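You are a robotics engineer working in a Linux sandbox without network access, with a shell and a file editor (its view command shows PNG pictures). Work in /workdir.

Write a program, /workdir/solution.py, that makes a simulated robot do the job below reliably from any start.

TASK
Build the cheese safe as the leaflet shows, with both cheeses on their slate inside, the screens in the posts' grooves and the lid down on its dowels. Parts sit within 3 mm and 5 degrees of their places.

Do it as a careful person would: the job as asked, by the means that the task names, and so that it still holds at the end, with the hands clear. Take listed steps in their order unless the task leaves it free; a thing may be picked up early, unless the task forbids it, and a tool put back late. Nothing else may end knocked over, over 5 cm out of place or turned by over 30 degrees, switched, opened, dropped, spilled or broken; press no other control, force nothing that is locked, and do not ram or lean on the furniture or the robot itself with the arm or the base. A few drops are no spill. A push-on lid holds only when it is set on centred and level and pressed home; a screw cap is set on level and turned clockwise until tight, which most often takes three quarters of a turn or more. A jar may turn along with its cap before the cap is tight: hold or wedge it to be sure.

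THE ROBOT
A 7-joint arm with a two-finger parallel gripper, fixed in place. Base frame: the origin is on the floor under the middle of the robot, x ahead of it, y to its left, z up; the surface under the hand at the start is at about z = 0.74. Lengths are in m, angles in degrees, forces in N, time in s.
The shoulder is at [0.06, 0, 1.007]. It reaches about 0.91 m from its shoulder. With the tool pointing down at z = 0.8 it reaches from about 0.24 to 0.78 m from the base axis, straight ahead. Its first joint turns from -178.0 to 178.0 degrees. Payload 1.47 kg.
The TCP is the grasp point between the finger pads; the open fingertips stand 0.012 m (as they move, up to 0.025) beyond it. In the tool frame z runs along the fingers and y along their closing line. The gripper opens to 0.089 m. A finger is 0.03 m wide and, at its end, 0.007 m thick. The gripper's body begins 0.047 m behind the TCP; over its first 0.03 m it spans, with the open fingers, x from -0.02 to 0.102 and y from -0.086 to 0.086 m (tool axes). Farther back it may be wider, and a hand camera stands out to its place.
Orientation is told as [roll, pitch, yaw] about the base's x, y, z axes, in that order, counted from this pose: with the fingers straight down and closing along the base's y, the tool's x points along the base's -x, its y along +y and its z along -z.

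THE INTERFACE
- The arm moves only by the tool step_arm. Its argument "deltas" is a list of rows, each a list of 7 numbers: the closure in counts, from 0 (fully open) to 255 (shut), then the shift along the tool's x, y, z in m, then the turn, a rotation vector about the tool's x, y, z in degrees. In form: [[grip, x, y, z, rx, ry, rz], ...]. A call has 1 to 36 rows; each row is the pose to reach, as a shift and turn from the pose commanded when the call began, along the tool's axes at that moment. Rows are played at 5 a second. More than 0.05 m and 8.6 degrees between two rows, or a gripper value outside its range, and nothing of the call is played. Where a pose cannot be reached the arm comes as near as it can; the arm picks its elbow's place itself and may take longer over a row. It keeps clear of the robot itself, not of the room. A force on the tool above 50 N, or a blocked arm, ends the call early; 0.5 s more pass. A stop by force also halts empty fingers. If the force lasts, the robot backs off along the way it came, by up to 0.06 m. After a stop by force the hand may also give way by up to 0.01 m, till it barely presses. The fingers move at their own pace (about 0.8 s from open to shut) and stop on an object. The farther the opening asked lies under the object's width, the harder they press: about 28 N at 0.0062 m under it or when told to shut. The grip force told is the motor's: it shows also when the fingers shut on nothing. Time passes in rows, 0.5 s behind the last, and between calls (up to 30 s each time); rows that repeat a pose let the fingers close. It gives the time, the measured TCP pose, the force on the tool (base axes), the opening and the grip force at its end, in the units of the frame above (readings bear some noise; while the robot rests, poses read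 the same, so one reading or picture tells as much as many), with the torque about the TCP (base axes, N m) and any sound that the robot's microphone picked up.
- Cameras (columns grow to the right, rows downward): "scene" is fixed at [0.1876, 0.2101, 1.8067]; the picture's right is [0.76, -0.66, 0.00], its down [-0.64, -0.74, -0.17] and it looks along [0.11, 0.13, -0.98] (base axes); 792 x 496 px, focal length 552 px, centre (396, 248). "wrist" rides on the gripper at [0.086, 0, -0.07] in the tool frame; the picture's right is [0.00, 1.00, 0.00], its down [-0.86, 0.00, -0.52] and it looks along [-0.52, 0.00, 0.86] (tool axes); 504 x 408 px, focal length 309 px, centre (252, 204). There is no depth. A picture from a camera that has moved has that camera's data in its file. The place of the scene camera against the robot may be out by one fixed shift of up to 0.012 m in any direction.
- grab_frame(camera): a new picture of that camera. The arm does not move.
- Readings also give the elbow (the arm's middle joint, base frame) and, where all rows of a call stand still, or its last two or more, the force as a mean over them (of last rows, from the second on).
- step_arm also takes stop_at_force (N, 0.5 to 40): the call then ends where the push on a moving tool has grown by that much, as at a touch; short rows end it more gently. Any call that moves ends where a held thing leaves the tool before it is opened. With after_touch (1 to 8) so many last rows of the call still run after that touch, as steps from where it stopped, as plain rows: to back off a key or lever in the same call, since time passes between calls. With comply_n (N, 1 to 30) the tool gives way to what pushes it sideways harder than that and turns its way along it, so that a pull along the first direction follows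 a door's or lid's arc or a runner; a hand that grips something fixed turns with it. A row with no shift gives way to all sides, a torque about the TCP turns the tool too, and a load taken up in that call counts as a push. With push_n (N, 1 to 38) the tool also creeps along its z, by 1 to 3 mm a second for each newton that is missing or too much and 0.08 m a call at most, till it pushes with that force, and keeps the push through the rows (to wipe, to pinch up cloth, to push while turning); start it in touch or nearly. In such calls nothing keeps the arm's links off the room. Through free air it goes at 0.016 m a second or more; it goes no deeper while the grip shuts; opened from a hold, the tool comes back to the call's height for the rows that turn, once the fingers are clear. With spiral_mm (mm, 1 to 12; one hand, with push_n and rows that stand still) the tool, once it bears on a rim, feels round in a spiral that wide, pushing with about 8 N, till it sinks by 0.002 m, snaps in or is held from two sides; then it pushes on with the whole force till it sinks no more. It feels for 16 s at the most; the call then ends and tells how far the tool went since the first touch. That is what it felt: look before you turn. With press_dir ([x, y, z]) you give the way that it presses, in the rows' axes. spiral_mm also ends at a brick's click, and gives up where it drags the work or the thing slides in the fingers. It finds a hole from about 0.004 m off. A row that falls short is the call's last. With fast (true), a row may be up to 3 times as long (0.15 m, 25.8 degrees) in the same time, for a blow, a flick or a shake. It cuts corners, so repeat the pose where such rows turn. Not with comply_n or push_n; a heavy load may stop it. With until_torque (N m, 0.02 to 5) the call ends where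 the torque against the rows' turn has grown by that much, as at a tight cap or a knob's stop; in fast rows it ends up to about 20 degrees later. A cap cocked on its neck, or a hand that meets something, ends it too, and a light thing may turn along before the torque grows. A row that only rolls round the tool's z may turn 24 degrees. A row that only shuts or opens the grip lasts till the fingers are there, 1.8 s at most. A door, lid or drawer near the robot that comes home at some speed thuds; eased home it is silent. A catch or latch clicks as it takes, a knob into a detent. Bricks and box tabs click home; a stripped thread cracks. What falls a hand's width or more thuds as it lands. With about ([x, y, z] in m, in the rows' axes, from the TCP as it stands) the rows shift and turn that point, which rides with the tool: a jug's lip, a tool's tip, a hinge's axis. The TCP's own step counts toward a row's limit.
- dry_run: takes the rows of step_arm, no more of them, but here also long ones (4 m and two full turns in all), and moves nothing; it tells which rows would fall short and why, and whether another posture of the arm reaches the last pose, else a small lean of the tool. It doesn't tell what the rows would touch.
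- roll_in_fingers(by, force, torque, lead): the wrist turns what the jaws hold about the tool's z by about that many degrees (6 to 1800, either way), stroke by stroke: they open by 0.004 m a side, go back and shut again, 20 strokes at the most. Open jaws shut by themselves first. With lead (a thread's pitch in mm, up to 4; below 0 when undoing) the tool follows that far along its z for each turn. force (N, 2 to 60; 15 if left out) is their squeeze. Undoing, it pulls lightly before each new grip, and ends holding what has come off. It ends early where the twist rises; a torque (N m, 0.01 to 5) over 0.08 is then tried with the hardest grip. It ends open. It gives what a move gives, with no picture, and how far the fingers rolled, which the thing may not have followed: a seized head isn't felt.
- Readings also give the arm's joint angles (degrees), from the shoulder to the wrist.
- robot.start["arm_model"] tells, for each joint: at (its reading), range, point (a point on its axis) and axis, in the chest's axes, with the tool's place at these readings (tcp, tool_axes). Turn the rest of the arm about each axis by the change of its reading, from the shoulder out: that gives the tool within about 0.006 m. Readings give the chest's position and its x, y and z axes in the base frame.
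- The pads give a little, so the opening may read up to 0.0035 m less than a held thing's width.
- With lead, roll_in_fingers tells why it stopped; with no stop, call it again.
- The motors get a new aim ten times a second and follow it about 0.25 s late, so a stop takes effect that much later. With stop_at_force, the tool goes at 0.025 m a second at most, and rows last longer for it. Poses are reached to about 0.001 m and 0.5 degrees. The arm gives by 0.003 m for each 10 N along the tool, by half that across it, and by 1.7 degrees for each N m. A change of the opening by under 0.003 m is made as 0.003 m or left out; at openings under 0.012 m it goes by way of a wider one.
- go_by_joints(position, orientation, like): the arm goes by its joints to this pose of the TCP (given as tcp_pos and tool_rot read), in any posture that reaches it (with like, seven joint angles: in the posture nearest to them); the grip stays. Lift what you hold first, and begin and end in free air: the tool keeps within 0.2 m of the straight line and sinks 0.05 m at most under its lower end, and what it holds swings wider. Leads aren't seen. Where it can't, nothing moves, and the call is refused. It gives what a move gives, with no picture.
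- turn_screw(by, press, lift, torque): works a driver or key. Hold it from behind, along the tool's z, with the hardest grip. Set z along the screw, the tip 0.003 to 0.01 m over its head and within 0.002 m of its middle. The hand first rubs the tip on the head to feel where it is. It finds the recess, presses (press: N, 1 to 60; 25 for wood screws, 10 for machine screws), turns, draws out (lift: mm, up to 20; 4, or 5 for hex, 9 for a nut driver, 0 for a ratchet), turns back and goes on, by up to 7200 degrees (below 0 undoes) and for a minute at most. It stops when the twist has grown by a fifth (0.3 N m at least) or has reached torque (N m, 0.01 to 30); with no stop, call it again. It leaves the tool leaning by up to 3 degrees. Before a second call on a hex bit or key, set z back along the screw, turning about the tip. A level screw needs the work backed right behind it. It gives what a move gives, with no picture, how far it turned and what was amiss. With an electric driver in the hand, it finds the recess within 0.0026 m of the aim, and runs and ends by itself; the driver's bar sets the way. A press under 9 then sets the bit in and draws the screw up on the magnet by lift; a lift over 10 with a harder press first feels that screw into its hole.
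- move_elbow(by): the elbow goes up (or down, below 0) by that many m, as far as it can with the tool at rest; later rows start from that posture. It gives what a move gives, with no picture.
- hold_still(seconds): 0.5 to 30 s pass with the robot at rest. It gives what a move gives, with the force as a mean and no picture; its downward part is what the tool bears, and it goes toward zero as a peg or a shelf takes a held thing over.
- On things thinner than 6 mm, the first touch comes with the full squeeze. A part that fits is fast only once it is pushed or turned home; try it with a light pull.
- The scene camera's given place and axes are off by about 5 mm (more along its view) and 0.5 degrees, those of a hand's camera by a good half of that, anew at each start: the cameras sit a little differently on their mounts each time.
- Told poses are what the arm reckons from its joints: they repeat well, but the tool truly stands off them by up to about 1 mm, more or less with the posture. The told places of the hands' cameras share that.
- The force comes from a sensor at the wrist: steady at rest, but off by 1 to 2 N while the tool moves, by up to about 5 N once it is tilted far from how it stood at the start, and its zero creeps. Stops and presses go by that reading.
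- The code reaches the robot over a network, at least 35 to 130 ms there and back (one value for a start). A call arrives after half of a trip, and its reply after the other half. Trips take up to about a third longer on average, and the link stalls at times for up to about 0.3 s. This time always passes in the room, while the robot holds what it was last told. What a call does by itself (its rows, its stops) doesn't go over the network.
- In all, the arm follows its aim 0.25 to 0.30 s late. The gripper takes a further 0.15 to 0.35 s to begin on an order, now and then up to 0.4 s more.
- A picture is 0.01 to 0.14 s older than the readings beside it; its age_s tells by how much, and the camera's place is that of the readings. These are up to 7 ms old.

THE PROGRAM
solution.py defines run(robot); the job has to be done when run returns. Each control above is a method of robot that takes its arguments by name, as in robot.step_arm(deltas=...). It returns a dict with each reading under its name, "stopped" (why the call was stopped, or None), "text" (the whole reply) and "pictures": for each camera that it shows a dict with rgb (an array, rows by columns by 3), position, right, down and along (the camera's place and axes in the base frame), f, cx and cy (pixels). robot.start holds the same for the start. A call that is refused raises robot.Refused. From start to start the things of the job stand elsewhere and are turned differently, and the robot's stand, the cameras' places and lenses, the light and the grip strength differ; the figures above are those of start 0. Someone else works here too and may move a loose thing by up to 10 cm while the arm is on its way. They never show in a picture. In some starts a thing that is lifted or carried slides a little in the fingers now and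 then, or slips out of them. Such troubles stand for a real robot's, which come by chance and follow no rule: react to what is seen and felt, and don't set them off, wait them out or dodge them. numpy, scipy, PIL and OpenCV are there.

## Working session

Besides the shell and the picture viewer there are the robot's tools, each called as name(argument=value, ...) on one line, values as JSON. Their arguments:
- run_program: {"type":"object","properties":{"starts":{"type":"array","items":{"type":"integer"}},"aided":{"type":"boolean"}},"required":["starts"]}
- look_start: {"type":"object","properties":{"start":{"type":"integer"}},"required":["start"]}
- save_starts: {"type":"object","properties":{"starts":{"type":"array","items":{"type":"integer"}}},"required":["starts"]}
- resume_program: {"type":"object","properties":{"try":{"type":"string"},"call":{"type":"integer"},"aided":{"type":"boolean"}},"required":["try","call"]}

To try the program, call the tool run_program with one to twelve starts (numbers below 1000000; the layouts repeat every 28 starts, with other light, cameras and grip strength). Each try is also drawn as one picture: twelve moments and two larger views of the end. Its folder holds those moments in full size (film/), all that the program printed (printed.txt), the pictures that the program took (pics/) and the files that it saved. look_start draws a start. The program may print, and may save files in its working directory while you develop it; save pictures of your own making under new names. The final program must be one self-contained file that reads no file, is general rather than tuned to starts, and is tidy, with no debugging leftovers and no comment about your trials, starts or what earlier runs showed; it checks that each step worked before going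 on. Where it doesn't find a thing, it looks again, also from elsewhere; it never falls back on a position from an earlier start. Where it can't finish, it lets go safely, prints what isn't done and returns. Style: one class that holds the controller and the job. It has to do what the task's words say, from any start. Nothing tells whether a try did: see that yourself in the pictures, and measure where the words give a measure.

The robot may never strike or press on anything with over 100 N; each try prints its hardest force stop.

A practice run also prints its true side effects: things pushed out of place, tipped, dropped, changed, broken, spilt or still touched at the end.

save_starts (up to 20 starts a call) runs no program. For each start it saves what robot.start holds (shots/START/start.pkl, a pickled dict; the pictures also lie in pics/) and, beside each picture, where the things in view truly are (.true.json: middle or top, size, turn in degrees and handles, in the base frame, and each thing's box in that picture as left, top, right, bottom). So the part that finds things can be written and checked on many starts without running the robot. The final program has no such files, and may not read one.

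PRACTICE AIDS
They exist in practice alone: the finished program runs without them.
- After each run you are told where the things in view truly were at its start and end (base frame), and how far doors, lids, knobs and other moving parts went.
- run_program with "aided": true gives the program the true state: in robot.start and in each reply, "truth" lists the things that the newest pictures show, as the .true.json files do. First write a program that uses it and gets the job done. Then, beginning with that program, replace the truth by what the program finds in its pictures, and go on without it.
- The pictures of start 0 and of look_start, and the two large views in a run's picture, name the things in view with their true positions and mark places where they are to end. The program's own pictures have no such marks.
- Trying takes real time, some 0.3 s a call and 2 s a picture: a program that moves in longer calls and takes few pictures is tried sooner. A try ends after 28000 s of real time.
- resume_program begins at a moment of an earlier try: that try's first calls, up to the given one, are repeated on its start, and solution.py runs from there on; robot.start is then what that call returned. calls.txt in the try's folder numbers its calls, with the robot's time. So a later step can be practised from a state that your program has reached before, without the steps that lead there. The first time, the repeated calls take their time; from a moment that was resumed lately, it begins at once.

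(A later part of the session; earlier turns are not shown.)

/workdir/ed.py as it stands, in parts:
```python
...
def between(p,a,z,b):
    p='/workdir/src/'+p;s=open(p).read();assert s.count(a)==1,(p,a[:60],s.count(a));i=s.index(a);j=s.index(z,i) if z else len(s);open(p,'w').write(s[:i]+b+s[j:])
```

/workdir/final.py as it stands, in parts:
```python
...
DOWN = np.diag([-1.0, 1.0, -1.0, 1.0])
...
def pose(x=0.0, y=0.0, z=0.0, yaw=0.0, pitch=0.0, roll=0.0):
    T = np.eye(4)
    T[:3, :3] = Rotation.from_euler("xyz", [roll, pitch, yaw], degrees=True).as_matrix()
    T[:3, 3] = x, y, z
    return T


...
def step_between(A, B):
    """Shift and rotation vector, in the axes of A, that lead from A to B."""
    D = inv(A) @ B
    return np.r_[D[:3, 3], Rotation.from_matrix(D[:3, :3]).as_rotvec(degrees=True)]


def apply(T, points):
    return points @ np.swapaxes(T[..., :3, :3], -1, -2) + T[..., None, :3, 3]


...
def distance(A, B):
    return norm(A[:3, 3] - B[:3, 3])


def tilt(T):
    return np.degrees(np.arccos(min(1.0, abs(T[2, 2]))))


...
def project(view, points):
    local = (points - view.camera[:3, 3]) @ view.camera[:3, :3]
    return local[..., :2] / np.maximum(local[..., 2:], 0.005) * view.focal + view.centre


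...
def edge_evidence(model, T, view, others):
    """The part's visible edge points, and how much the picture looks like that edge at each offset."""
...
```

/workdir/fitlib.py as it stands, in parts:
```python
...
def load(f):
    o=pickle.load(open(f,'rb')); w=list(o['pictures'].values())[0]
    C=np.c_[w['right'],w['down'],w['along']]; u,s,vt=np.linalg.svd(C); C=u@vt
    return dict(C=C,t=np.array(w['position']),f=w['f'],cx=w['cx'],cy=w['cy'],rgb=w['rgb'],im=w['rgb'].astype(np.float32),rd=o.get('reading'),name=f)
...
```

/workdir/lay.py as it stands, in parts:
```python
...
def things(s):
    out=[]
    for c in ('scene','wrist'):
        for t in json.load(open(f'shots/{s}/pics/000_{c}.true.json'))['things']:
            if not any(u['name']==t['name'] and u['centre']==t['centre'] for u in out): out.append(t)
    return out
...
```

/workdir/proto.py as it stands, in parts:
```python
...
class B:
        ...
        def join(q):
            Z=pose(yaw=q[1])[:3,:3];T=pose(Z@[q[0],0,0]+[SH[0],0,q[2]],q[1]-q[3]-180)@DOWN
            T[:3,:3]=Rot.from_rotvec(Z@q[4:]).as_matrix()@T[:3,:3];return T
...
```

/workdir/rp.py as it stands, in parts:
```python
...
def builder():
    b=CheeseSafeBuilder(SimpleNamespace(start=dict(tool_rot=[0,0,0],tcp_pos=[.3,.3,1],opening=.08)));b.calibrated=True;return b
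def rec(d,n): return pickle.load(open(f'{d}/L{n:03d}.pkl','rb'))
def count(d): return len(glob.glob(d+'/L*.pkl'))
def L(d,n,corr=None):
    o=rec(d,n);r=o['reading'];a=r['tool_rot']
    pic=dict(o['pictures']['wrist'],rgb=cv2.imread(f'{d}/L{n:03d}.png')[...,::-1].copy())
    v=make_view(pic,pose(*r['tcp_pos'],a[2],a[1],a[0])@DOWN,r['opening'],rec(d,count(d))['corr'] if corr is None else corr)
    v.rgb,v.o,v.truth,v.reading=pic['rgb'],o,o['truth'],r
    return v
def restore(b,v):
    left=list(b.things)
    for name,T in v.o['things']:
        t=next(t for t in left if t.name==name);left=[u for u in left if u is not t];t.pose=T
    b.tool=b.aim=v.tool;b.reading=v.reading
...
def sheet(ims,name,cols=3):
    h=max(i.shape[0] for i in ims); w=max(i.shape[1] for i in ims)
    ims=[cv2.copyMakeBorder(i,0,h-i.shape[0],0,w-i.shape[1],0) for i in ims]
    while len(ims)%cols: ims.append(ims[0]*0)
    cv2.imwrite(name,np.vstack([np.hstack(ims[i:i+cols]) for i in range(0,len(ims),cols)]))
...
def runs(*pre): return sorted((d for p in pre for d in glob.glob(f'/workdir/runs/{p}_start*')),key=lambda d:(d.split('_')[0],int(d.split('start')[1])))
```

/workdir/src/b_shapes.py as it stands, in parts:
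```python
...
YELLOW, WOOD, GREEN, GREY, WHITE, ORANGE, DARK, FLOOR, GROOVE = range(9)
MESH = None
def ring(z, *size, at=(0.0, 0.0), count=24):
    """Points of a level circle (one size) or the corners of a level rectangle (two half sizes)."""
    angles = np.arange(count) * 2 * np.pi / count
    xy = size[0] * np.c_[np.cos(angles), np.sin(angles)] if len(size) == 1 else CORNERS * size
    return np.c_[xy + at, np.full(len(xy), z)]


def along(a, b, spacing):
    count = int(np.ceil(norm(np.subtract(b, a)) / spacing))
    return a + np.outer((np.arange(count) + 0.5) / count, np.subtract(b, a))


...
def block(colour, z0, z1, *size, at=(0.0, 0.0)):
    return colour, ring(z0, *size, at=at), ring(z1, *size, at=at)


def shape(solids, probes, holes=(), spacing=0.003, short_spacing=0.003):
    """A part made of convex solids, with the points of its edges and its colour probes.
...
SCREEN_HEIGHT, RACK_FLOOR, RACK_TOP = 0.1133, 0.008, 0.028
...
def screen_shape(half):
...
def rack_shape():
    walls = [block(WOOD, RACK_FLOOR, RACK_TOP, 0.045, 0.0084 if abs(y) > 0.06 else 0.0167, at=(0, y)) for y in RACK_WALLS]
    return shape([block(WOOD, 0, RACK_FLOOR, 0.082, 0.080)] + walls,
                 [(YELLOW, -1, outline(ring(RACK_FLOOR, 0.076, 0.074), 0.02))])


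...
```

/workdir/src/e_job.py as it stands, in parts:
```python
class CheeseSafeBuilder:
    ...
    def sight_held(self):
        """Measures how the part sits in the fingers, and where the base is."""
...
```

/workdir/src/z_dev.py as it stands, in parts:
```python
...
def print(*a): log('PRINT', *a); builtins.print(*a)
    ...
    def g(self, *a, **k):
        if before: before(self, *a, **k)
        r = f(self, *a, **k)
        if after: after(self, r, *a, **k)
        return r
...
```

View /tmp/m.png

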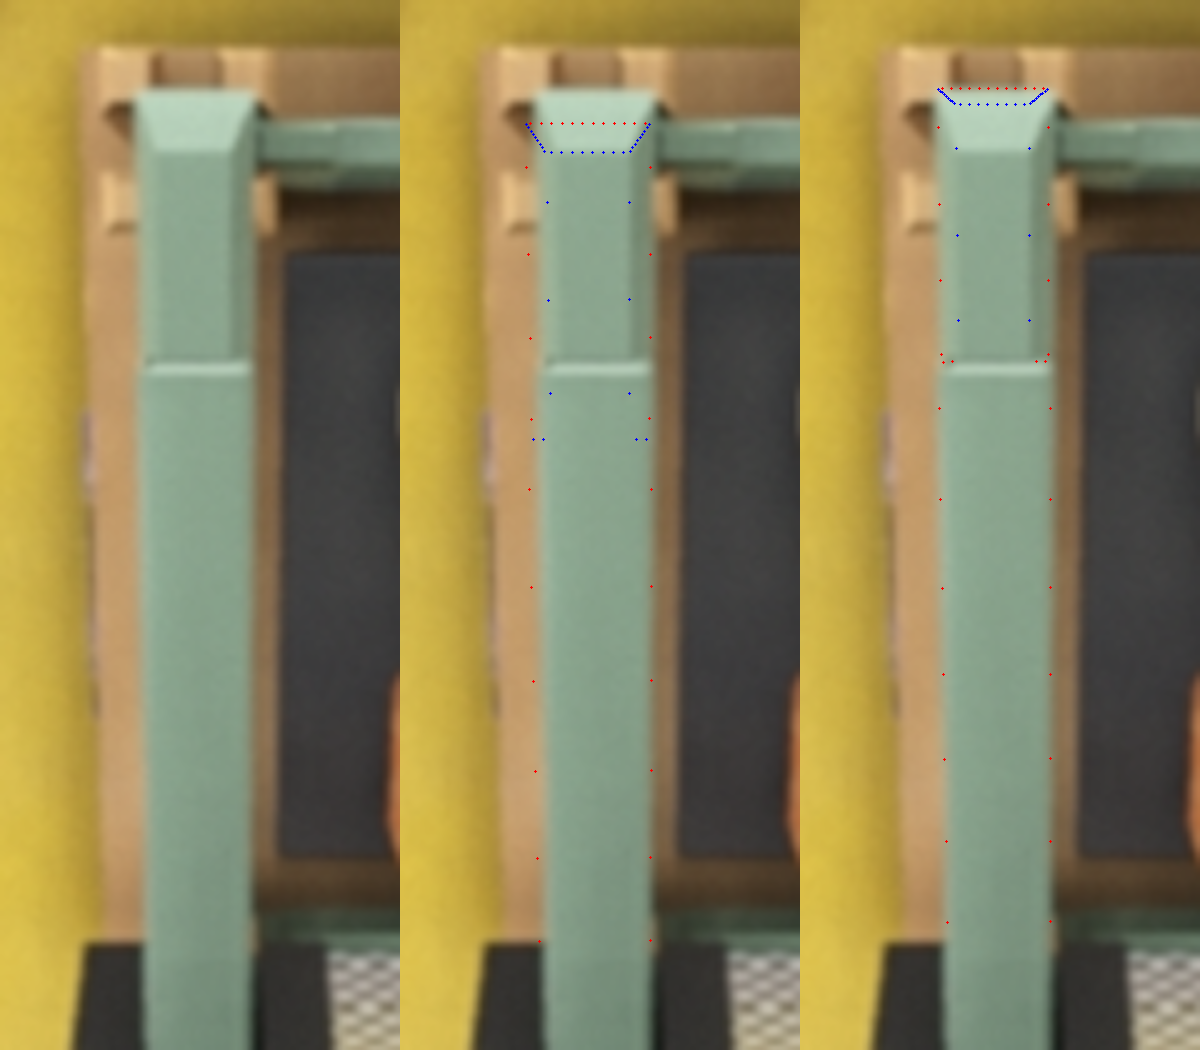

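```bash
cd /workdir && cat rp.py; for d in runs/038_* runs/043_*; do echo -n "$d: "; awk '/^==/{f=1} /grip 0.0000 -> 0.005/{g=1} g&&/match (short|long) screen/{match($0,/q=[0-9.]*/); q=substr($0,RSTART+2,4); match($0,/vs truth \[[^]]*\]/); printf "%s %s; ", q, substr($0,RSTART+9,RLENGTH-9); g=0}' $d/log.txt | sed 's/  */ /g'; echo; done
```

```text
"""offline replay helpers"""
import pickle,glob,time,sys,os
exec(''.join(open(f).read() for f in sorted(glob.glob('/workdir/src/[a-e]_*.py'))))
np.set_printoptions(precision=2,suppress=True,linewidth=190)
NAMES = {'base': 'cheese safe base', 'post holder': 'post holder', 'screen rack': 'screen holder', 'post': 'grooved post', 'slate': 'cheese slate', 'lid': 'cheese safe lid'}
def builder():
    b=CheeseSafeBuilder(SimpleNamespace(start=dict(tool_rot=[0,0,0],tcp_pos=[.3,.3,1],opening=.08)));b.calibrated=True;return b
def rec(d,n): return pickle.load(open(f'{d}/L{n:03d}.pkl','rb'))
def count(d): return len(glob.glob(d+'/L*.pkl'))
def L(d,n,corr=None):
    o=rec(d,n);r=o['reading'];a=r['tool_rot']
    pic=dict(o['pictures']['wrist'],rgb=cv2.imread(f'{d}/L{n:03d}.png')[...,::-1].copy())
    v=make_view(pic,pose(*r['tcp_pos'],a[2],a[1],a[0])@DOWN,r['opening'],rec(d,count(d))['corr'] if corr is None else corr)
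    v.rgb,v.o,v.truth,v.reading=pic['rgb'],o,o['truth'],r
    return v
def restore(b,v):
    left=list(b.things)
    for name,T in v.o['things']:
        t=next(t for t in left if t.name==name);left=[u for u in left if u is not t];t.pose=T
    b.tool=b.aim=v.tool;b.reading=v.reading
def tpose(t):
    z=t['centre'][2]-0.058 if t['name']=='grooved post' else t['foot_top_z'][0]
    return pose(*t['centre'][:2],z,t['yaw'])
def truths(vs,name):
    out=[]
    for v in vs:
        for t in v.truth:
            if t['name']==NAMES.get(name,name) and not any(norm(np.subtract(t['centre'],u['centre']))<.003 for u in out): out.append(t)
    return out
def mm(A,B,sym=180):
    d=step_between(A,B);return np.r_[d[:3]*1000,d[3:5],wrap(d[5],sym)].round(1)
def overlay(v,items,others=(),size=700,crop=True,pad=10):
    es=[edge_evidence(m,T,v,[o for o in list(others)+list(items) if o[1] is not T]) for m,T in items];es=[e for e in es if e]
    if not es: return v.rgb[...,::-1].copy()
    uv=np.vstack([e.pixels for e in es]);H,W=v.free.shape
    lo=np.clip(uv.min(0)-pad,0,[W-20,H-20]).astype(int) if crop else np.array([0,0]);hi=np.clip(uv.max(0)+pad,20,[W,H]).astype(int) if crop else np.array([W,H])
    s=size/(hi-lo).max()
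    im=cv2.resize(v.rgb[lo[1]:hi[1],lo[0]:hi[0],::-1],None,fx=s,fy=s,interpolation=cv2.INTER_CUBIC)
    for e in es:
        for p,r in zip((e.pixels-lo+.5)*s-.5,e.rim): cv2.circle(im,(int(round(p[0])),int(round(p[1]))),1,(255,0,255) if r else (255,255,0),-1)
    return im
def sheet(ims,name,cols=3):
    h=max(i.shape[0] for i in ims); w=max(i.shape[1] for i in ims)
    ims=[cv2.copyMakeBorder(i,0,h-i.shape[0],0,w-i.shape[1],0) for i in ims]
    while len(ims)%cols: ims.append(ims[0]*0)
    cv2.imwrite(name,np.vstack([np.hstack(ims[i:i+cols]) for i in range(0,len(ims),cols)]))
COL=np.array([(0,220,220),(90,140,200),(80,200,80),(120,100,100),(255,255,255),(0,100,255),(0,0,0),(40,40,110)])
def classes(v): return np.clip(v.shares@COL+np.maximum(0,1-v.shares.sum(-1))[...,None]*np.array([255,0,255]),0,255).astype(np.uint8)
def runs(*pre): return sorted((d for p in pre for d in glob.glob(f'/workdir/runs/{p}_start*')),key=lambda d:(d.split('_')[0],int(d.split('start')[1])))
runs/038_start55: 0.91 [0.2 0.6 0.5]; 0.93 [ 0.7 -0.8 2.7]; 0.83 [-0.3 1. 0.5]; 0.80 [ 1.1 1.4 -1.9]; 
runs/038_start56: 0.93 [ 0.7 1.1 -0.8]; 0.91 [0.3 0.3 0.4]; 0.87 [ 0.1 -0.4 0.1]; 0.88 [1.1 0.2 0.2]; 
runs/038_start57: 0.90 [-0.5 0.5 -0.5]; 0.89 [-1.4 0.4 -0.8]; 0.76 [-1.1 0.7 -2. ]; 0.73 [-0.9 0.4 0.3]; 
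runs/038_start58: 0.91 [ 0.5 -1. -0.3]; 0.92 [0.9 0.2 0.2]; 0.88 [ 1.7 -0.4 0.2]; 0.70 [0.7 0.6 7.3]; 
runs/038_start59: 0.88 [ 0.3 1.3 -0.8]; 0.89 [ 1.1 0.9 -0.7]; 0.70 [-0.2 1.3 -1. ]; 0.54 [-0.6 0.9 -0.1]; 0.85 [-0.1 2.3 -0.4]; 
runs/038_start60: 0.94 [-0.3 0.1 0.2]; 0.93 [0.1 0.8 0.1]; 0.93 [-0.4 -0.1 -0.9]; 0.89 [ 0.3 0.3 -0.2]; 
runs/038_start61: 0.93 [ 1.3 -0.8 1.2]; 0.91 [ 1.1 -0.4 0.1]; 0.76 [ 0.2 -0.6 0. ]; 0.88 [ 0.7 -0.8 0. ]; 
runs/038_start62: 0.89 [ 0.3 0.6 -0.2]; 0.89 [ 0.5 0.3 -0.2]; 0.85 [ 0.6 -0.6 0.3]; 0.79 [ 1.3 -1.1 1.3]; 
runs/038_start63: 0.91 [-1.2 1.3 1.3]; 0.88 [-0.8 1.9 -0.3]; 0.75 [-0.5 0.6 -0.9]; 0.91 [0.4 0.2 3.6]; 
runs/038_start64: 0.86 [ 0.2 -0.1 3.7]; 0.87 [ 0.3 0.2 -1. ]; 0.91 [-0.5 0.8 1.2]; 0.93 [-0.4 0.9 5.1]; 
runs/038_start65: 0.83 [ 0.4 0.5 -0.6]; 0.86 [ 0.6 1.5 -0.3]; 0.80 [-1.1 0.9 -0.5]; 0.90 [-0.7 0.8 0.8]; 
runs/038_start66: 0.92 [ 0.5 0.5 -0.5]; 0.94 [0.5 0.3 0. ]; 0.92 [-0.2 0.5 0.6]; 0.84 [-2.8 3.7 -0.2]; 
runs/043_start59: 0.88 [ 0.8 0.5 -0.4]; 0.89 [ 0.5 0.5 -0.2]; 0.86 [0.3 1.7 5.8]; 0.58 [-1.3 -0. 5.8]; 
runs/043_start61: 0.91 [ 0.3 -0.3 -0.2]; 0.92 [ 0.8 -1.1 -0.5]; 
```

```bash
cd /workdir && cat > hs.py <<'E'
"""dataset of first looks at held screens"""
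from rp import *
def collect():
    out=[]
    for d in runs(*[f'{k:03d}' for k in range(15,99)]):
        if not os.path.exists(d+'/L001.pkl'): continue
        prev=None
        for n in range(1,count(d)+1):
            o=rec(d,n)
            if 'things' not in o: break
            h=o['held']
            if h and 'screen' in h and o['truth'] and o['reading']['tcp_pos'][2]>0.97:
                r=o['reading'];a=r['tool_rot'];tool=pose(*r['tcp_pos'],a[2],a[1],a[0])@DOWN
                k=min((k for k,(nm,T) in enumerate(o['things']) if nm==h),key=lambda k:distance(o['things'][k][1]@pose(z=.056),tool))
                T=o['things'][k][1];mid=(T@pose(z=SCREEN_HEIGHT/2))[:3,3]
                ts=[t for t in o['truth'] if t['name']==h]
                if not ts: continue
                t=min(ts,key=lambda t:norm(mid-t['centre']))
                hold=inv(T)@tool
                cam=(hold@pose(.086,0,-.07))[0,3]
                e=(t['centre']-mid)@T[:3,:3]*1000*(np.sign(cam),np.sign(cam),1)
                out.append(dict(d=d,n=n,k=k,name=h,first=prev!=n-1,err=e,tilt=t['tilt'],btilt=tilt(T),cam=abs(cam),lean=tilt(hold)))
                prev=n
    return out
if __name__=='__main__':
    D=collect();pickle.dump(D,open('hs.pkl','wb'))
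    F=[c for c in D if c['first']];print(len(D),len(F))
    for c in F:
        if norm(c['err'])>2.8 or abs(c['tilt']-c['btilt'])>1.2: print(c['d'][-11:],c['n'],c['name'][:5],c['err'].round(1),'tilt',c['tilt'],round(c['btilt'],1),'cam',round(c['cam']*1000),'lean',round(c['lean']))
    import collections;print(collections.Counter((c['name'],int(round(c['cam']*200)*5)) for c in F))
E
python hs.py
```

```text
662 238
/015_start5 47 short [-0.2  0.4 -5.1] tilt 0 0.2 cam 86 lean 0
/016_start7 58 short [-1.2 -0.9 -6.7] tilt 0 0.2 cam 86 lean 0
/016_start7 67 long  [-0.   1.1 -6.2] tilt 0 0.4 cam 87 lean 0
018_start12 58 short [ 0.2  0.  -5.7] tilt 0 0.4 cam 86 lean 0
018_start12 63 short [-1.7  0.3 -5.1] tilt 0 0.2 cam 85 lean 0
020_start26 89 long  [-0.4 -0.4 -4.6] tilt 0 0.5 cam 86 lean 0
020_start26 94 long  [-1.1 -1.  -4.5] tilt 0 0.3 cam 70 lean 12
/025_start7 90 long  [  2.2  -0.5 -11.4] tilt 0 0.1 cam 70 lean 12
/025_start9 78 long  [ -0.2   0.5 -10.5] tilt 1 0.2 cam 70 lean 12
025_start10 86 long  [-0.1 -0.2 -6. ] tilt 1 0.1 cam 87 lean 0
027_start42 71 short [ -0.7   0.3 -17.8] tilt 0 0.1 cam 86 lean 0
027_start42 80 long  [-0.7 -0.7 -3.6] tilt 0 0.1 cam 69 lean 12
035_start16 63 short [-0.   2.1 -3.5] tilt 178 0.4 cam 53 lean 5
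035_start19 51 short [-5.3 -0.3  0. ] tilt 4 0.1 cam 138 lean 25
035_start19 66 short [-1.6 -4.5 -0.1] tilt 1 0.6 cam 116 lean 0
037_start53 70 long  [3.1 0.9 0.3] tilt 0 0.3 cam 86 lean 0
038_start55 77 long  [-2.6 -0.7  1.7] tilt 1 0.1 cam 69 lean 12
038_start58 72 long  [-0.6 -0.4 -7.3] tilt 1 0.5 cam 86 lean 0
038_start63 76 long  [ 0.3 -1.5 -3.7] tilt 0 0.3 cam 86 lean 0
038_start64 63 short [ 0.2  0.1 -3.7] tilt 0 0.1 cam 86 lean 0
038_start64 77 long  [ 0.5 -0.9 -5.1] tilt 0 0.3 cam 85 lean 0
038_start66 76 long  [-4.1  0.1  0.4] tilt 0 0.3 cam 70 lean 12
041_start55 51 short [-3.4 -3.4  4.8] tilt 176 0.3 cam 116 lean 0
041_start55 74 short [-1.   1.4  4.8] tilt 177 0.1 cam 112 lean 5
042_start55 47 short [-4.3  0.1 -0.5] tilt 180 0.2 cam 88 lean 0
042_start64 46 short [ -0.7  -0.9 -18.4] tilt 0 0.1 cam 85 lean 0
042_start64 59 short [-0.6 -1.2  3.7] tilt 2 0.0 cam 86 lean 0
042_start64 74 long  [ -1.   -0.5 -22.4] tilt 1 0.3 cam 86 lean 1
043_start59 79 long  [ 0.4 -0.4 -5.8] tilt 0 0.1 cam 86 lean 0
043_start59 84 long  [ 0.5 -1.3 -5.9] tilt 1 0.2 cam 69 lean 13
Counter({('short screen', 85): 119, ('long screen', 85): 81, ('long screen', 70): 29, ('short screen', 115): 2, ('short screen', 110): 2, ('short screen', 70): 1, ('short screen', 55): 1, ('short screen', 140): 1, ('short screen', 155): 1, ('short screen', 90): 1})
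```

```bash
cd /workdir && python - <<'E'
from rp import *
D=pickle.load(open('hs.pkl','rb'))
F=[c for c in D if c['first'] and norm(c['err'])<1.3]
def sharp(c):
    im=cv2.imread(f"{c['d']}/L{c['n']:03d}.png",0); return cv2.Laplacian(cv2.GaussianBlur(im,(0,0),.8),cv2.CV_32F).var()
ims=[]
for nm,lo,hi in (('short screen',80,90),('long screen',80,90),('long screen',60,75)):
    G=sorted([c for c in F if c['name']==nm and lo<c['cam']*1000<hi],key=lambda c:-sharp(c))
    for c in G[0],G[3]:
        v=L(c['d'],c['n']);T=v.o['things'][c['k']][1];m=screen_shape(.058 if 'short' in nm else .078)
        S=4;x0,x1,y0,y1=222,282,0,270
        o=cv2.resize(v.rgb[y0:y1,x0:x1,::-1],None,fx=S,fy=S,interpolation=cv2.INTER_CUBIC)
        e=edge_evidence(m,T,v,[])
        for p,r in zip(e.pixels,e.rim): cv2.circle(o,(int((p[0]-x0+.5)*S),int((p[1]-y0+.5)*S)),1,(0,0,255) if r else (255,0,0),-1)
        ims.append(o);print(c['d'][-11:],c['n'],c['err'])
sheet(ims,'/tmp/m.png',6)
E
```

```text
/025_start7 81 [-0.59 -0.35  0.65]
/025_start7 85 [-0.66 -0.86  0.65]
/025_start7 96 [ 0.29 -1.05  0.55]
038_start56 70 [-0.19 -0.11  0.15]
038_start63 72 [ 0.68 -0.36  0.95]
020_start24 94 [-0.61 -0.34  0.25]
```

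View /tmp/m.png

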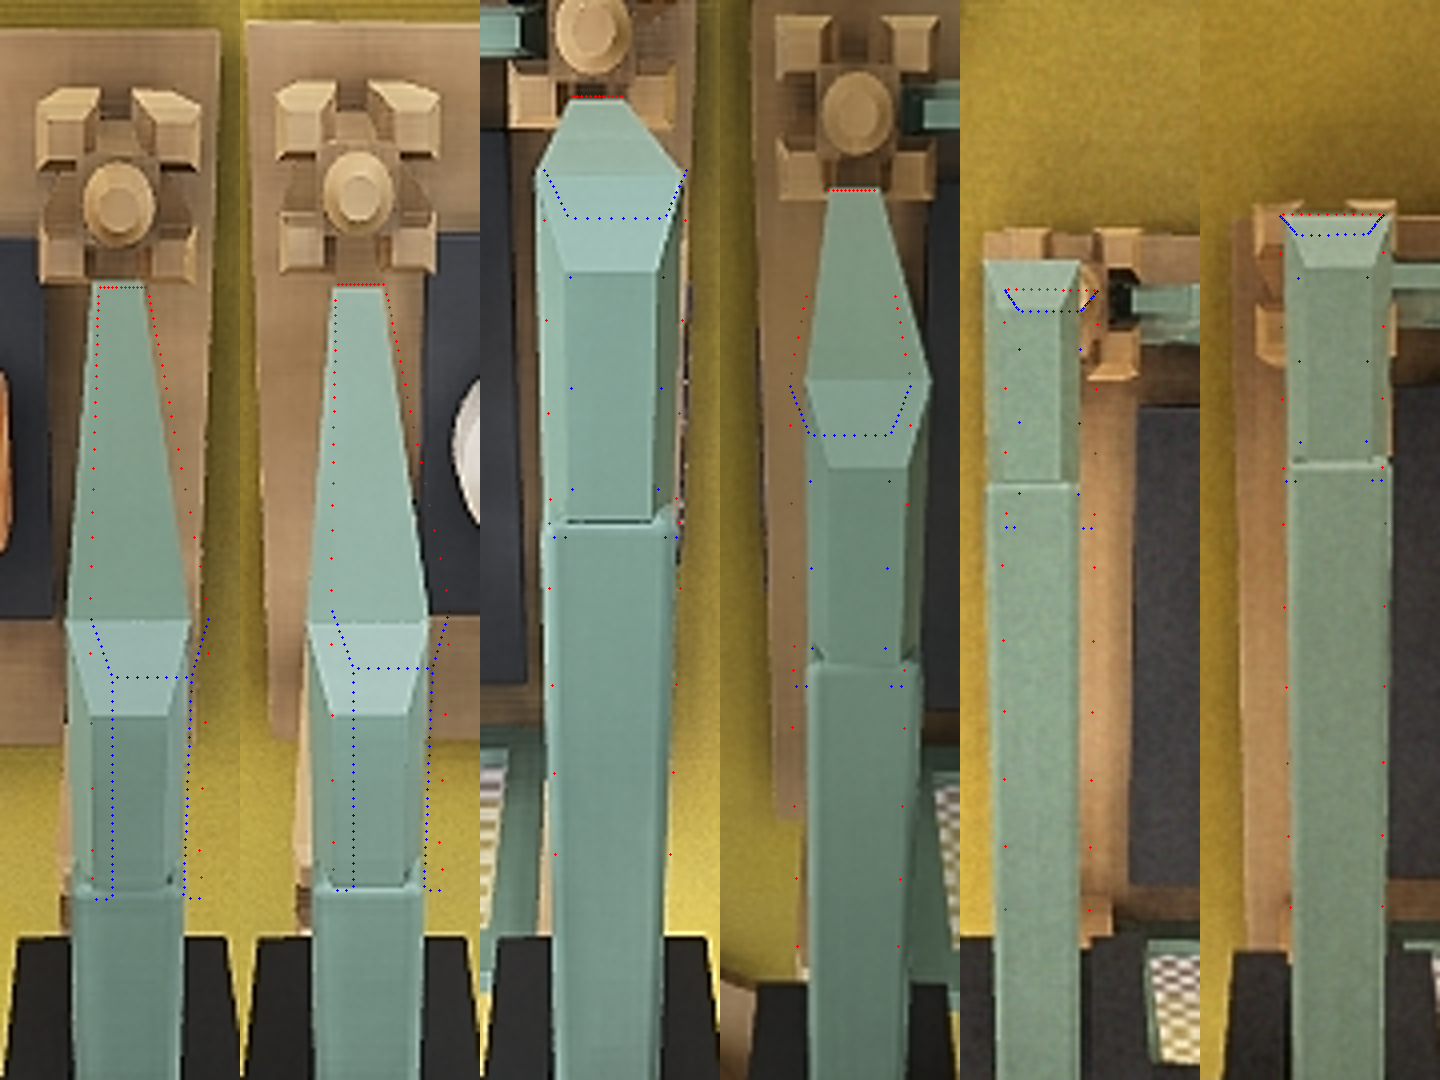

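```bash
cd /workdir && nproc && cat > hs2.py <<'E'
"""evaluate sight_held on first looks at held screens"""
from rp import *
from multiprocessing import Pool
D=pickle.load(open('hs.pkl','rb'))
F=[c for c in D if c['first'] and c['cam']<0.09 and c['lean']<15 and c['cam']>0.06]
def one(c):
    b=builder();v=L(c['d'],c['n']);restore(b,v);part=b.things[c['k']]
    for p in b.parts: p.carrier=None
    b.held,b.in_hand=part,inv(v.tool)@part.pose;P=part.pose
    b.look=lambda:v;b.sight_base=lambda *a:None
    qs=[];m0=b.match
    def m(*a,**k): r=m0(*a,**k);qs.append(round(r[1],2));return r
    b.match=m
    ok=b.sight_held();T=part.pose
    s=np.sign((inv(P)@v.camera)[0,3])
    got=((T@pose(z=SCREEN_HEIGHT/2))-(P@pose(z=SCREEN_HEIGHT/2)))[:3,3]@P[:3,:3]*1000*(s,s,1)
    d=step_between(P,T)
    return np.r_[got-c['err'],d[3]*s,d[4]*s,d[5]],qs,ok
if __name__=='__main__':
    cv2.setNumThreads(0)
    with Pool(4) as p: R=p.map(one,F)
    for nm,lo,hi in (('short screen',60,90),('long screen',80,90),('long screen',60,75)):
        I=[i for i,c in enumerate(F) if c['name']==nm and lo<c['cam']*1000<hi]
        E=np.array([R[i][0] for i in I]);print(nm,lo,len(I),'mean',E.mean(0),'sd',E.std(0),'q',np.percentile([max(R[i][1][:2]) for i in I],[0,10,50]))
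        for i in I:
            e=R[i][0]
            if abs(e[0])>1.9 or abs(e[2])>3 or abs(e[4])>1 or len(R[i][1])>2: print('   ',F[i]['d'][-11:],F[i]['n'],'true',F[i]['err'].round(1),'err',e.round(1),R[i][1])
E
export OMP_NUM_THREADS=1 OPENBLAS_NUM_THREADS=1; time python hs2.py
```

```text
2
short screen 60 121 mean [ 0.48  0.17  0.27 -0.01 -0.12 -0.01] sd [0.61 0.64 2.01 0.17 0.26 0.22] q [0.68 0.86 0.91]
    /015_start5 47 true [-0.2  0.4 -5.1] err [ 0.7 -0.2  4.9 -0.1 -0.2 -0. ] [0.87, 0.9]
    /016_start7 58 true [-1.2 -0.9 -6.7] err [ 1.9  1.3  6.3 -0.1  0.1 -0.2] [0.92, 0.9]
    018_start12 58 true [ 0.2  0.  -5.7] err [ 1.4 -0.2  5.6 -0.  -0.3 -0. ] [0.95, 0.95]
    018_start12 63 true [-1.7  0.3 -5.1] err [ 1.5 -0.2  5.1  0.  -0.   0.2] [0.92, 0.95]
    027_start42 71 true [ -0.7   0.3 -17.8] err [ 2.4 -0.5 17.7 -0.  -0.7  0.2] [0.8, 0.79]
    038_start63 68 true [-1.6 -0.7  0.4] err [ 1.9  0.6 -0.3 -0.1  0.1  0.2] [0.88, 0.88]
    038_start64 63 true [ 0.2  0.1 -3.7] err [ 0.2 -0.1  3.7  0.1 -0.5 -0.1] [0.86, 0.79]
    042_start55 47 true [-4.3  0.1 -0.5] err [ 1.7 -0.4  0.6  0.2 -1.4 -0. ] [0.9, 0.87]
long screen 80 81 mean [ 0.27  0.03  0.13  0.01 -0.37  0.02] sd [0.66 0.65 1.99 0.11 0.34 0.24] q [0.7  0.77 0.84]
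    /016_start7 67 true [-0.   1.1 -6.2] err [ 0.1 -0.1  6.2 -0.   0.   0.6] [0.72, 0.78]
    020_start26 89 true [-0.4 -0.4 -4.6] err [ 0.7  0.5  4.6  0.  -0.7 -0.1] [0.89, 0.91]
    /025_start7 96 true [ 0.3 -1.1  0.5] err [-1.1  1.5 -7.8 -0.  -0.4  0.1] [0.76, 0.83]
    025_start10 86 true [-0.1 -0.2 -6. ] err [ 0.9  0.5  5.9  0.  -0.4  0.6] [0.86, 0.89]
    027_start52 82 true [ 1.1 -0.   0.5] err [-1.1  1.  -7.1 -0.  -0.7 -0. ] [0.7, 0.82]
    038_start59 84 true [-1.3 -0.8  0.5] err [ 2.2  0.8 -0.4 -0.1 -0.3  0. ] [0.85, 0.84]
    038_start61 69 true [ 2.1  0.5 -0. ] err [-1.  -0.3 -3.2  0.  -0.5  0.3] [0.76, 0.82]
    038_start63 76 true [ 0.3 -1.5 -3.7] err [ 0.5  0.2  3.6 -0.2 -0.4 -0.2] [0.91, 0.92]
    038_start64 77 true [ 0.5 -0.9 -5.1] err [ 0.8  0.4  5.1  0.2 -0.4  0. ] [0.91, 0.9]
    043_start59 79 true [ 0.4 -0.4 -5.8] err [ 1.7  0.2  5.8  0.  -0.3  0. ] [0.86, 0.76]
long screen 60 29 mean [ 0.4   0.49  0.86 -0.03  0.05  0.02] sd [1.18 0.47 3.55 0.08 0.67 0.31] q [0.54 0.68 0.83]
    /016_start9 100 true [-1.6 -1.2  1. ] err [ 2.2  1.6 -0.8 -0.  -0.2 -0.1] [0.78, 0.78]
    020_start26 94 true [-1.1 -1.  -4.5] err [-0.1  0.5  4.2  0.1 -0.  -0.5] [0.85, 0.8]
    /025_start7 90 true [  2.2  -0.5 -11.4] err [-2.3  0.7 11.4 -0.   0.1 -0. ] [0.77, 0.76]
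    /025_start9 78 true [ -0.2   0.5 -10.5] err [-1.   0.8 10.2 -0.2  0.1  1. ] [0.83, 0.82]
    027_start42 80 true [-0.7 -0.7 -3.6] err [ 0.7  0.1  3.6  0.   0.1 -0. ] [0.85, 0.83]
    038_start57 70 true [-0.4 -0.8  1.8] err [ 0.6  1.3 -8.1 -0.  -0.2  0. ] [0.76, 0.84]
    038_start59 74 true [-0.6 -0.2  0.1] err [-0.8  0.9  2.3 -0.1  3.6  0.2] [0.54, 0.54, 0.86]
    038_start66 76 true [-4.1  0.1  0.4] err [ 4.6 -0.1 -0.2 -0.2 -0.1 -0.1] [0.84, 0.79]
    043_start59 84 true [ 0.5 -1.3 -5.9] err [-0.4  1.2  5.8  0.   0.1 -0.2] [0.61, 0.54]
real	0m57.:00s
user	1m53.408s
sys	0m1.066s
```

```bash
cd /workdir && python - <<'E'
from ed import *
between('b_shapes.py','def screen_shape(half):','def rack_shape():','''def screen_shape(half):
    rail, top, middle = 0.016, SCREEN_HEIGHT, half - 0.008
    stiles = [(GREEN, *(ring(z, 0.0065, 0.0018, at=(side * (middle - 0.0015), 0)) for z in (0, top)),
               *(ring(z, 0.008, 0.003, at=(side * middle, 0)) for z in (0.0039, top - 0.0039))) for side in (-1, 1)]
    rails = [(GREEN, *(ring(z + up, half - rail - 0.0005, 0.003) for up in (0, rail)),
              *(ring(z + up, half - rail, 0.003) for up in (0.0005, rail - 0.0005))) for z in (0, top - rail)]
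    frame = np.array([(-middle, 0, 0.03), (-middle, 0, top - 0.006), (middle, 0, top - 0.006), (middle, 0, 0.03)])
    return shape(
        stiles + rails + [block(MESH, rail, top - rail, half - rail, 0.0003)],
        [(GREEN, 1, np.vstack([along(a, b, 0.012) for a, b in zip(frame, frame[1:])])),
         (GREEN, -0.5, np.vstack([along((x, 0, 0.06), (x, 0, top), 0.012) for x in (-half - 0.01, half + 0.01)]))],
        spacing=0.005, short_spacing=0.0005)


''')
E
cat ed.py; grep -n "def rack_shape" src/b_shapes.py; export OMP_NUM_THREADS=1 OPENBLAS_NUM_THREADS=1; time python hs2.py
```

```text
def sub(p,a,b):
    p='/workdir/src/'+p;s=open(p).read();assert s.count(a)==1,(p,a[:60],s.count(a));open(p,'w').write(s.replace(a,b))
def between(p,a,z,b):
    p='/workdir/src/'+p;s=open(p).read();assert s.count(a)==1,(p,a[:60],s.count(a));i=s.index(a);j=s.index(z,i) if z else len(s);open(p,'w').write(s[:i]+b+s[j:])
134:def rack_shape():
short screen 60 121 mean [ 0.46  0.18 -0.78 -0.    0.09 -0.02] sd [0.62 0.65 1.93 0.18 0.35 0.25] q [0.64 0.8  0.86]
    /016_start7 58 true [-1.2 -0.9 -6.7] err [ 1.8  1.3  6.4 -0.1 -0.1 -0.2] [0.82, 0.84]
    /017_start8 57 true [-0.3 -1.   0.3] err [-0.5  0.9 -5.2  0.1 -0.3 -0.5] [0.73, 0.81]
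    /017_start8 61 true [-0.1  0.1  0.8] err [-0.1 -0.4 -3.5 -0.1  0.3  0.1] [0.83, 0.9]
    018_start12 58 true [ 0.2  0.  -5.7] err [ 1.3 -0.2  5.6  0.1 -0.4 -0. ] [0.92, 0.86]
    018_start12 63 true [-1.7  0.3 -5.1] err [ 1.9 -0.2  4.9  0.1  0.5  0.1] [0.85, 0.85]
    018_start15 52 true [-0.1 -0.  -0. ] err [-0.2  0.4 -3.1  0.2  0.2 -0.1] [0.78, 0.88]
    018_start16 56 true [ 0.2 -0.6  0.3] err [-0.7  1.1 -4.3 -0.4 -0.5  0.2] [0.72, 0.81]
    /024_start4 77 true [0.2 0.2 0.1] err [-0.1  0.6 -3.2  0.3 -0.  -0.4] [0.78, 0.85]
    /025_start8 73 true [-0.  -0.5  0.9] err [-0.1  0.5 -3.2 -0.1  0.1  0.3] [0.83, 0.94]
    027_start46 62 true [-0.3 -0.3 -0.8] err [ 0.3  0.1 -3.1  0.   0.4 -0. ] [0.83, 0.93]
    037_start53 60 true [0.1 1.2 0.2] err [-0.1 -1.  -3.1 -0.1  0.1  0.3] [0.76, 0.85]
    038_start59 65 true [-0.7 -0.6  0.8] err [ 1.   1.3 -3.3  0.2  0.3  0. ] [0.82, 0.89]
    038_start62 70 true [1.2 0.5 0.3] err [-1.  -0.5 -4.5 -0.  -0.3 -0.1] [0.7, 0.79]
    038_start64 63 true [ 0.2  0.1 -3.7] err [ 0.6 -0.1  3.6  0.1  0.1 -0. ] [0.77, 0.79]
    038_start64 67 true [ 0.1 -0.1  1.1] err [ 0.1  0.3 -3.1  0.3  0.2 -0.2] [0.76, 0.86]
    038_start65 66 true [-1.4 -0.7  0.5] err [ 0.7  0.8 -3.8  0.1  0.1  0.6] [0.73, 0.81]
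    038_start66 67 true [-0.2 -0.1  0.1] err [ 0.1  0.1 -3.3 -0.2  0.2 -0.3] [0.88, 0.95]
    042_start64 59 true [-0.6 -1.2  3.7] err [ 0.5  0.7  4.9  0.3 -0.1 -0.8] [0.52, 0.64]
long screen 80 81 mean [ 0.73  0.08 -1.73  0.03 -0.33  0.02] sd [3.77 0.71 4.36 0.22 4.69 0.24] q [0.6  0.68 0.73]
    /016_start7 67 true [-0.   1.1 -6.2] err [-11.9   2.3  10.3   1.7  14.9   0.1] [0.58, 0.63, 0.83]
    016_start10 60 true [-0.2  0.3  0.3] err [  0.2  -0.  -10.3  -0.   -0.3   0.1] [0.72, 0.79]
    016_start10 66 true [-0.4 -0.5  0.7] err [-0.6  0.3 -7.7 -0.  -0.1 -0.2] [0.67, 0.73]
    /017_start8 65 true [ 0.6 -0.9  0.8] err [  0.6   0.2 -10.    0.   -0.3   0.3] [0.65, 0.73]
    /017_start8 69 true [-0.2  1.   0.8] err [ 0.6 -0.7 -4.8 -0.   0.2  0.3] [0.64, 0.7]
    018_start13 69 true [-1.1  0.7 -2.4] err [ 0.9  0.1 -6.6 -0.   0.   0.2] [0.67, 0.74]
    018_start13 76 true [-0.1  0.7 -0.4] err [ -0.6  -0.3 -10.6  -0.   -0.6   0.1] [0.54, 0.7]
    018_start17 62 true [-1.4 -0.9  0.2] err [ 0.7  0.1 -5.7  0.   0.  -0.1] [0.71, 0.81]
    018_start18 84 true [-0.4  0.6 -0.2] err [ 31.5   0.4  -4.8   0.2 -39.5   1. ] [0.6, 0.59, 0.71]
    018_start21 66 true [-0.8  0.3  0.2] err [ 0.8 -0.7 -5.   0.   0.5 -0. ] [0.64, 0.71]
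    020_start24 100 true [-1.4 -0.5 -0.2] err [ 1.4  0.6 -3.   0.   0.6 -0. ] [0.7, 0.81]
    020_start26 89 true [-0.4 -0.4 -4.6] err [ 1.2  0.5  4.4  0.  -0.  -0.2] [0.77, 0.78]
    /025_start7 96 true [ 0.3 -1.1  0.5] err [-0.5  1.6 -7.9  0.   0.2  0.1] [0.65, 0.8]
    /025_start8 82 true [ 0.3 -0.2  1.2] err [ 0.2  0.3 -6.  -0.   0.2  0.1] [0.66, 0.76]
    /025_start8 86 true [-0.6 -0.6  0.6] err [-0.3  0.3 -7.7  0.   0.  -0.3] [0.7, 0.81]
    025_start10 86 true [-0.1 -0.2 -6. ] err [ 1.1  0.6  5.8 -0.  -0.1  0.6] [0.7, 0.74]
    025_start10 95 true [ 0.  -0.6 -0. ] err [-0.6  0.9 -9.5  0.  -0.5  0. ] [0.69, 0.8]
    027_start43 69 true [-0.4  0.4  0.5] err [ -0.5   0.1 -11.2   0.   -0.6   0.2] [0.7, 0.79]
    027_start43 73 true [-0.7  1.   0.8] err [  0.   -1.3 -10.5  -0.   -0.5  -0.1] [0.61, 0.72]
    027_start45 78 true [-0.5 -0.2  0.7] err [ 0.7 -1.  -5.3  0.   0.4 -0.1] [0.69, 0.83]
    027_start47 76 true [-0.2 -0.1  0.9] err [  1.    0.6 -10.5  -0.   -0.2  -0. ] [0.62, 0.68]
    027_start52 82 true [ 1.1 -0.   0.5] err [ -1.5   0.8 -13.   -0.   -0.8   0.2] [0.59, 0.77]
    036_start54 71 true [-0.7 -0.2 -0.1] err [ 1.   0.5 -5.3  0.   0.3  0. ] [0.65, 0.84]
    038_start56 70 true [-0.2 -0.1  0.2] err [ 0.3 -0.3 -5.2 -0.1  0.2 -0.3] [0.71, 0.81]
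    038_start56 74 true [-0.6 -0.9 -0.1] err [ 1.1  0.5 -4.3 -0.   0.4  0.2] [0.72, 0.79]
    038_start59 84 true [-1.3 -0.8  0.5] err [ 1.9  0.9 -0.2 -0.1 -0.7 -0. ] [0.68, 0.7]
    038_start61 69 true [ 2.1  0.5 -0. ] err [ -1.3  -0.5 -11.6  -0.   -0.3  -0.2] [0.65, 0.76]
    038_start63 76 true [ 0.3 -1.5 -3.7] err [ 1.   0.2  3.4 -0.2  0.3 -0.2] [0.85, 0.85]
    038_start64 77 true [ 0.5 -0.9 -5.1] err [1.4 0.4 4.9 0.1 0.3 0. ] [0.79, 0.82]
    043_start59 79 true [ 0.4 -0.4 -5.8] err [ 2.2  0.2  5.6 -0.   0.3 -0.1] [0.69, 0.73]
long screen 60 29 mean [ 1.48  0.42 -3.14 -0.03 -0.36  0.03] sd [2.4  0.51 7.31 0.13 1.73 0.33] q [0.59 0.68 0.73]
    /015_start3 57 true [-0.8 -0.6 -0. ] err [  1.6   0.6 -11.8   0.    0.2  -0.3] [0.69, 0.83]
    /016_start4 70 true [0.4 0.2 0.2] err [  1.7   0.2 -13.6   0.3   0.2  -0. ] [0.7, 0.79]
    /016_start7 63 true [-0.5 -0.2 -2. ] err [  1.6   0.3 -14.5   0.    0.1  -0.2] [0.64, 0.72]
    /016_start9 100 true [-1.6 -1.2  1. ] err [ 2.2  1.3 -0.7 -0.  -0.3  0.1] [0.61, 0.67]
    018_start17 57 true [-0.3  0.6 -0.4] err [  1.3  -0.5 -12.   -0.1   0.3   0.6] [0.68, 0.83]
    020_start26 94 true [-1.1 -1.  -4.5] err [-0.1 -0.3  4.2 -0.5 -0.  -0.3] [0.79, 0.79]
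    /024_start4 89 true [ 0.8 -0.3  0.2] err [ 12.3  -0.7 -10.9   0.   -9.4   0.2] [0.58, 0.59, 0.68]
    /025_start7 90 true [  2.2  -0.5 -11.4] err [-2.4  0.7 11.4 -0.   0.2 -0. ] [0.63, 0.68]
    /025_start9 78 true [ -0.2   0.5 -10.5] err [-1.1  0.8 10.1 -0.2  0.3  1. ] [0.71, 0.69]
    027_start42 80 true [-0.7 -0.7 -3.6] err [ 0.8  0.   3.6  0.  -0.1  0. ] [0.73, 0.69]
    027_start45 69 true [-0.1 -0.2  1.1] err [  2.3  -0.4 -13.6  -0.    0.1   0.3] [0.67, 0.77]
    027_start46 76 true [ 0.2 -0.8  0.2] err [  1.3   1.1 -13.2   0.    0.2  -0.1] [0.55, 0.71]
    027_start52 73 true [ 0.1 -0.3  0.3] err [  0.4   0.6 -12.5   0.    0.2  -0.5] [0.67, 0.87]
    036_start54 75 true [-1.1 -0.1  1.2] err [ 1.6  0.5 -9.9  0.   0.4 -0.3] [0.74, 0.86]
    038_start55 77 true [-2.6 -0.7  1.7] err [ 4.1  0.4 -1.4  0.1 -0.1 -0.3] [0.84, 0.69]
    038_start59 74 true [-0.6 -0.2  0.1] err [ 2.2  1.1  0.2 -0.1 -0.2 -0. ] [0.69, 0.7]
    038_start65 71 true [-1.3  0.3  0.6] err [  2.3   0.5 -10.4   0.    0.   -0.1] [0.6, 0.8]
    038_start66 76 true [-4.1  0.1  0.4] err [ 3.7 -0.1 -0.4 -0.2 -0.  -0. ] [0.71, 0.76]
    043_start59 84 true [ 0.5 -1.3 -5.9] err [ 0.9  1.2  6.1  0.   0.2 -0.2] [0.65, 0.69]
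real	1m7.806s
user	2m13.046s
sys	0m1.020s
```

```bash
cd /workdir && cat > hs3.py <<'E'
"""rectify held screens onto their top plane; widths and cross lines"""
from rp import *
from scipy.signal import find_peaks
D=pickle.load(open('hs.pkl','rb'))
F=[c for c in D if c['first'] and 0.06<c['cam']<0.09 and c['lean']<15 and abs(c['err'][2])<1.5]
for nm,lo,hi in (('short screen',80,90),('long screen',80,90),('long screen',60,75)):
    half=.058 if 'short' in nm else .078;W=[];X=[]
    for c in [c for c in F if c['name']==nm and lo<c['cam']*1000<hi][-30:]:
        v=L(c['d'],c['n']);T=v.o['things'][c['k']][1]
        if (inv(T)@v.camera)[0,3]<0: T=T@pose(yaw=180)
        T=T@pose(z=c['err'][2]/1000)
        xs=np.arange(half-.035,half+.008,.00005);ys=np.arange(-.007,.007,.00005)
        P=np.stack(np.broadcast_arrays(xs[:,None],ys[None],SCREEN_HEIGHT),-1)
        uv=project(v,apply(T,P.reshape(-1,3))).reshape(len(xs),len(ys),2).astype(np.float32)
        im=cv2.remap(v.rgb.astype(np.float32),uv,None,cv2.INTER_CUBIC)
        def width(a,b):
            pr=im[(xs>a)&(xs<b)].mean(0);g=norm(np.gradient(gaussian_filter1d(pr,2,axis=0),axis=0),axis=1)
            best=max(((g[i]*g[j],i,j) for i in find_peaks(g)[0] for j in find_peaks(g)[0] if .0048<ys[j]-ys[i]<.0068),default=None)
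            return (np.nan,0) if best is None else (ys[best[2]]-ys[best[1]],(ys[best[2]]+ys[best[1]])/2)
        w1,y1=width(half-.022,half-.018);w2,y2=width(half-.011,half-.006)
        pr=im[:,abs(ys-y2)<.001].mean(1);g=norm(np.gradient(gaussian_filter1d(pr,2,axis=0),axis=0),axis=1)
        pk=find_peaks(g,height=.8,distance=6)[0];W.append((w1,w2));X.append([(round((xs[i]-half)*1000,1),round(float(g[i]),1)) for i in pk])
    print(nm,lo,np.nanmedian(W,0)*1000,np.nanstd(W,0)*1000)
    for x in X[-7:]: print('   ',' '.join(f'{a}({b})' for a,b in x))
E
python hs3.py
```

```text
short screen 80 [6.15 5.8 ] [0.18 0.29]
    -13.8(4.9) -13.2(5.3) -12.5(1.1) -3.1(5.8) 1.9(4.5)
    -4.5(1.9) -4.1(2.0) 5.9(0.9) 7.8(2.0)
    -32.6(0.9) -25.3(0.8) -13.4(1.3) -12.9(0.9) -12.2(1.2) -11.8(4.8) -11.4(4.9) -10.9(1.4) -10.5(1.4) -5.4(1.0) -3.7(0.9) -2.7(1.0) -2.3(1.4) -1.4(3.5) 3.1(1.6) 3.4(8.1) 3.7(0.9) 7.2(1.0) 7.6(1.1)
    -13.0(1.2) 3.1(1.3)
    -13.1(1.0) -2.3(5.1) 2.9(2.3)
    -14.8(1.2) -14.3(7.1) -13.8(8.4) -13.2(0.9) -3.9(2.4) -3.6(20.0) -3.2(3.4) 1.6(7.1)
    -14.9(1.3) -14.4(8.6) -13.9(9.9) -4.0(2.7) -3.6(21.9) -3.2(3.5) 1.6(7.6)
long screen 80 [6.15 5.85] [0.34 0.37]
    -11.4(5.1) -11.1(11.4) -10.8(1.0) -0.9(1.4) 2.8(6.2)
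    -13.1(4.1) -12.5(6.0) -12.2(1.3) -2.3(6.6) 1.5(7.7) 5.9(0.9) 6.3(1.5) 6.9(2.3) 7.3(3.9) 7.9(8.3)
    -33.4(1.0) -11.8(6.8) -11.3(8.4) -1.0(4.9) 2.7(2.8) 5.2(1.7) 5.9(10.5) 6.7(4.7) 7.4(3.3)
    -13.6(4.8) -13.2(7.8) -12.8(2.0) -2.8(6.3) 0.6(1.9) 3.6(1.5) 4.3(2.4) 4.6(2.2) 5.1(10.8) 5.9(1.1) 6.6(5.4) 7.3(3.3)
    -14.5(1.6) -14.2(7.9) -13.9(7.0) -3.7(2.6) 0.2(2.6) 4.8(1.6) 5.5(1.5) 6.4(1.6) 6.8(2.3) 7.1(4.0) 7.4(7.7)
    -14.5(1.5) -14.0(3.1) -13.6(1.3) -3.6(3.9) 0.1(2.0) 5.2(0.8) 6.0(1.6) 6.5(21.5) 7.7(14.2)
    -14.1(1.6) -13.6(2.0) -3.4(7.5) 0.2(2.0) 2.8(3.9) 3.1(3.8) 3.5(4.5) 3.9(6.9) 4.5(2.8) 4.9(1.6) 5.7(7.2) 6.4(4.1) 6.7(5.3) 7.6(1.7) 7.9(1.0)
long screen 60 [6.12 5.85] [0.32 0.52]
    -14.4(2.0) -14.1(8.9) -13.8(6.8) -4.0(1.1) -3.6(5.4) -0.7(21.2) -0.4(4.8) 0.5(2.9) 0.8(9.6) 1.2(1.0) 1.5(1.2) 2.1(1.0) 2.8(0.9) 5.3(1.3) 5.8(2.2) 6.2(1.2) 7.0(1.4)
    -14.3(7.8) -13.8(11.1) -3.7(5.3) -1.1(9.1) 1.2(1.9) 2.9(0.9) 3.4(0.8)
    -12.2(6.9) -11.7(7.4) -1.5(5.6) 1.2(9.5) 2.6(5.0) 3.1(9.5) 3.8(2.1) 5.0(1.0)
    -31.9(0.9) -13.4(0.8) -8.5(1.5) -5.6(1.3) -4.7(1.5) -4.2(15.3) -3.8(5.7) -3.0(1.2) -2.3(0.9) -2.0(7.5) -1.4(6.5) -0.8(5.4) 0.1(2.3) 0.9(1.0) 1.6(12.3) 2.0(1.7) 3.3(5.9) 3.7(10.7) 4.1(1.2) 4.5(1.3) 5.4(0.8) 6.5(1.0)
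    -32.4(0.8) -24.6(0.9) -23.2(0.9) -21.6(1.0) -12.0(6.8) -11.6(13.1) -11.3(6.1) -9.5(1.1) -2.2(1.0) -1.9(0.8) -1.4(5.9) 1.3(12.2) 2.7(4.8) 3.1(19.4) 3.4(3.0) 3.7(1.0) 4.6(1.7) 5.7(1.0) 6.8(0.8) 7.7(1.2)
    -14.0(1.0) -13.4(1.1) -3.2(1.5) -0.3(5.7) 1.3(2.7) 2.6(1.0) 5.6(1.0)
    -17.3(1.8) -16.8(4.8) -16.4(2.6) -6.5(6.5) -4.1(1.4) -3.7(14.2) -2.3(2.0) -1.7(6.4) -0.9(1.1) -0.0(4.6) 0.4(6.0) 0.9(1.3) 2.3(0.8) 3.2(1.0)
```

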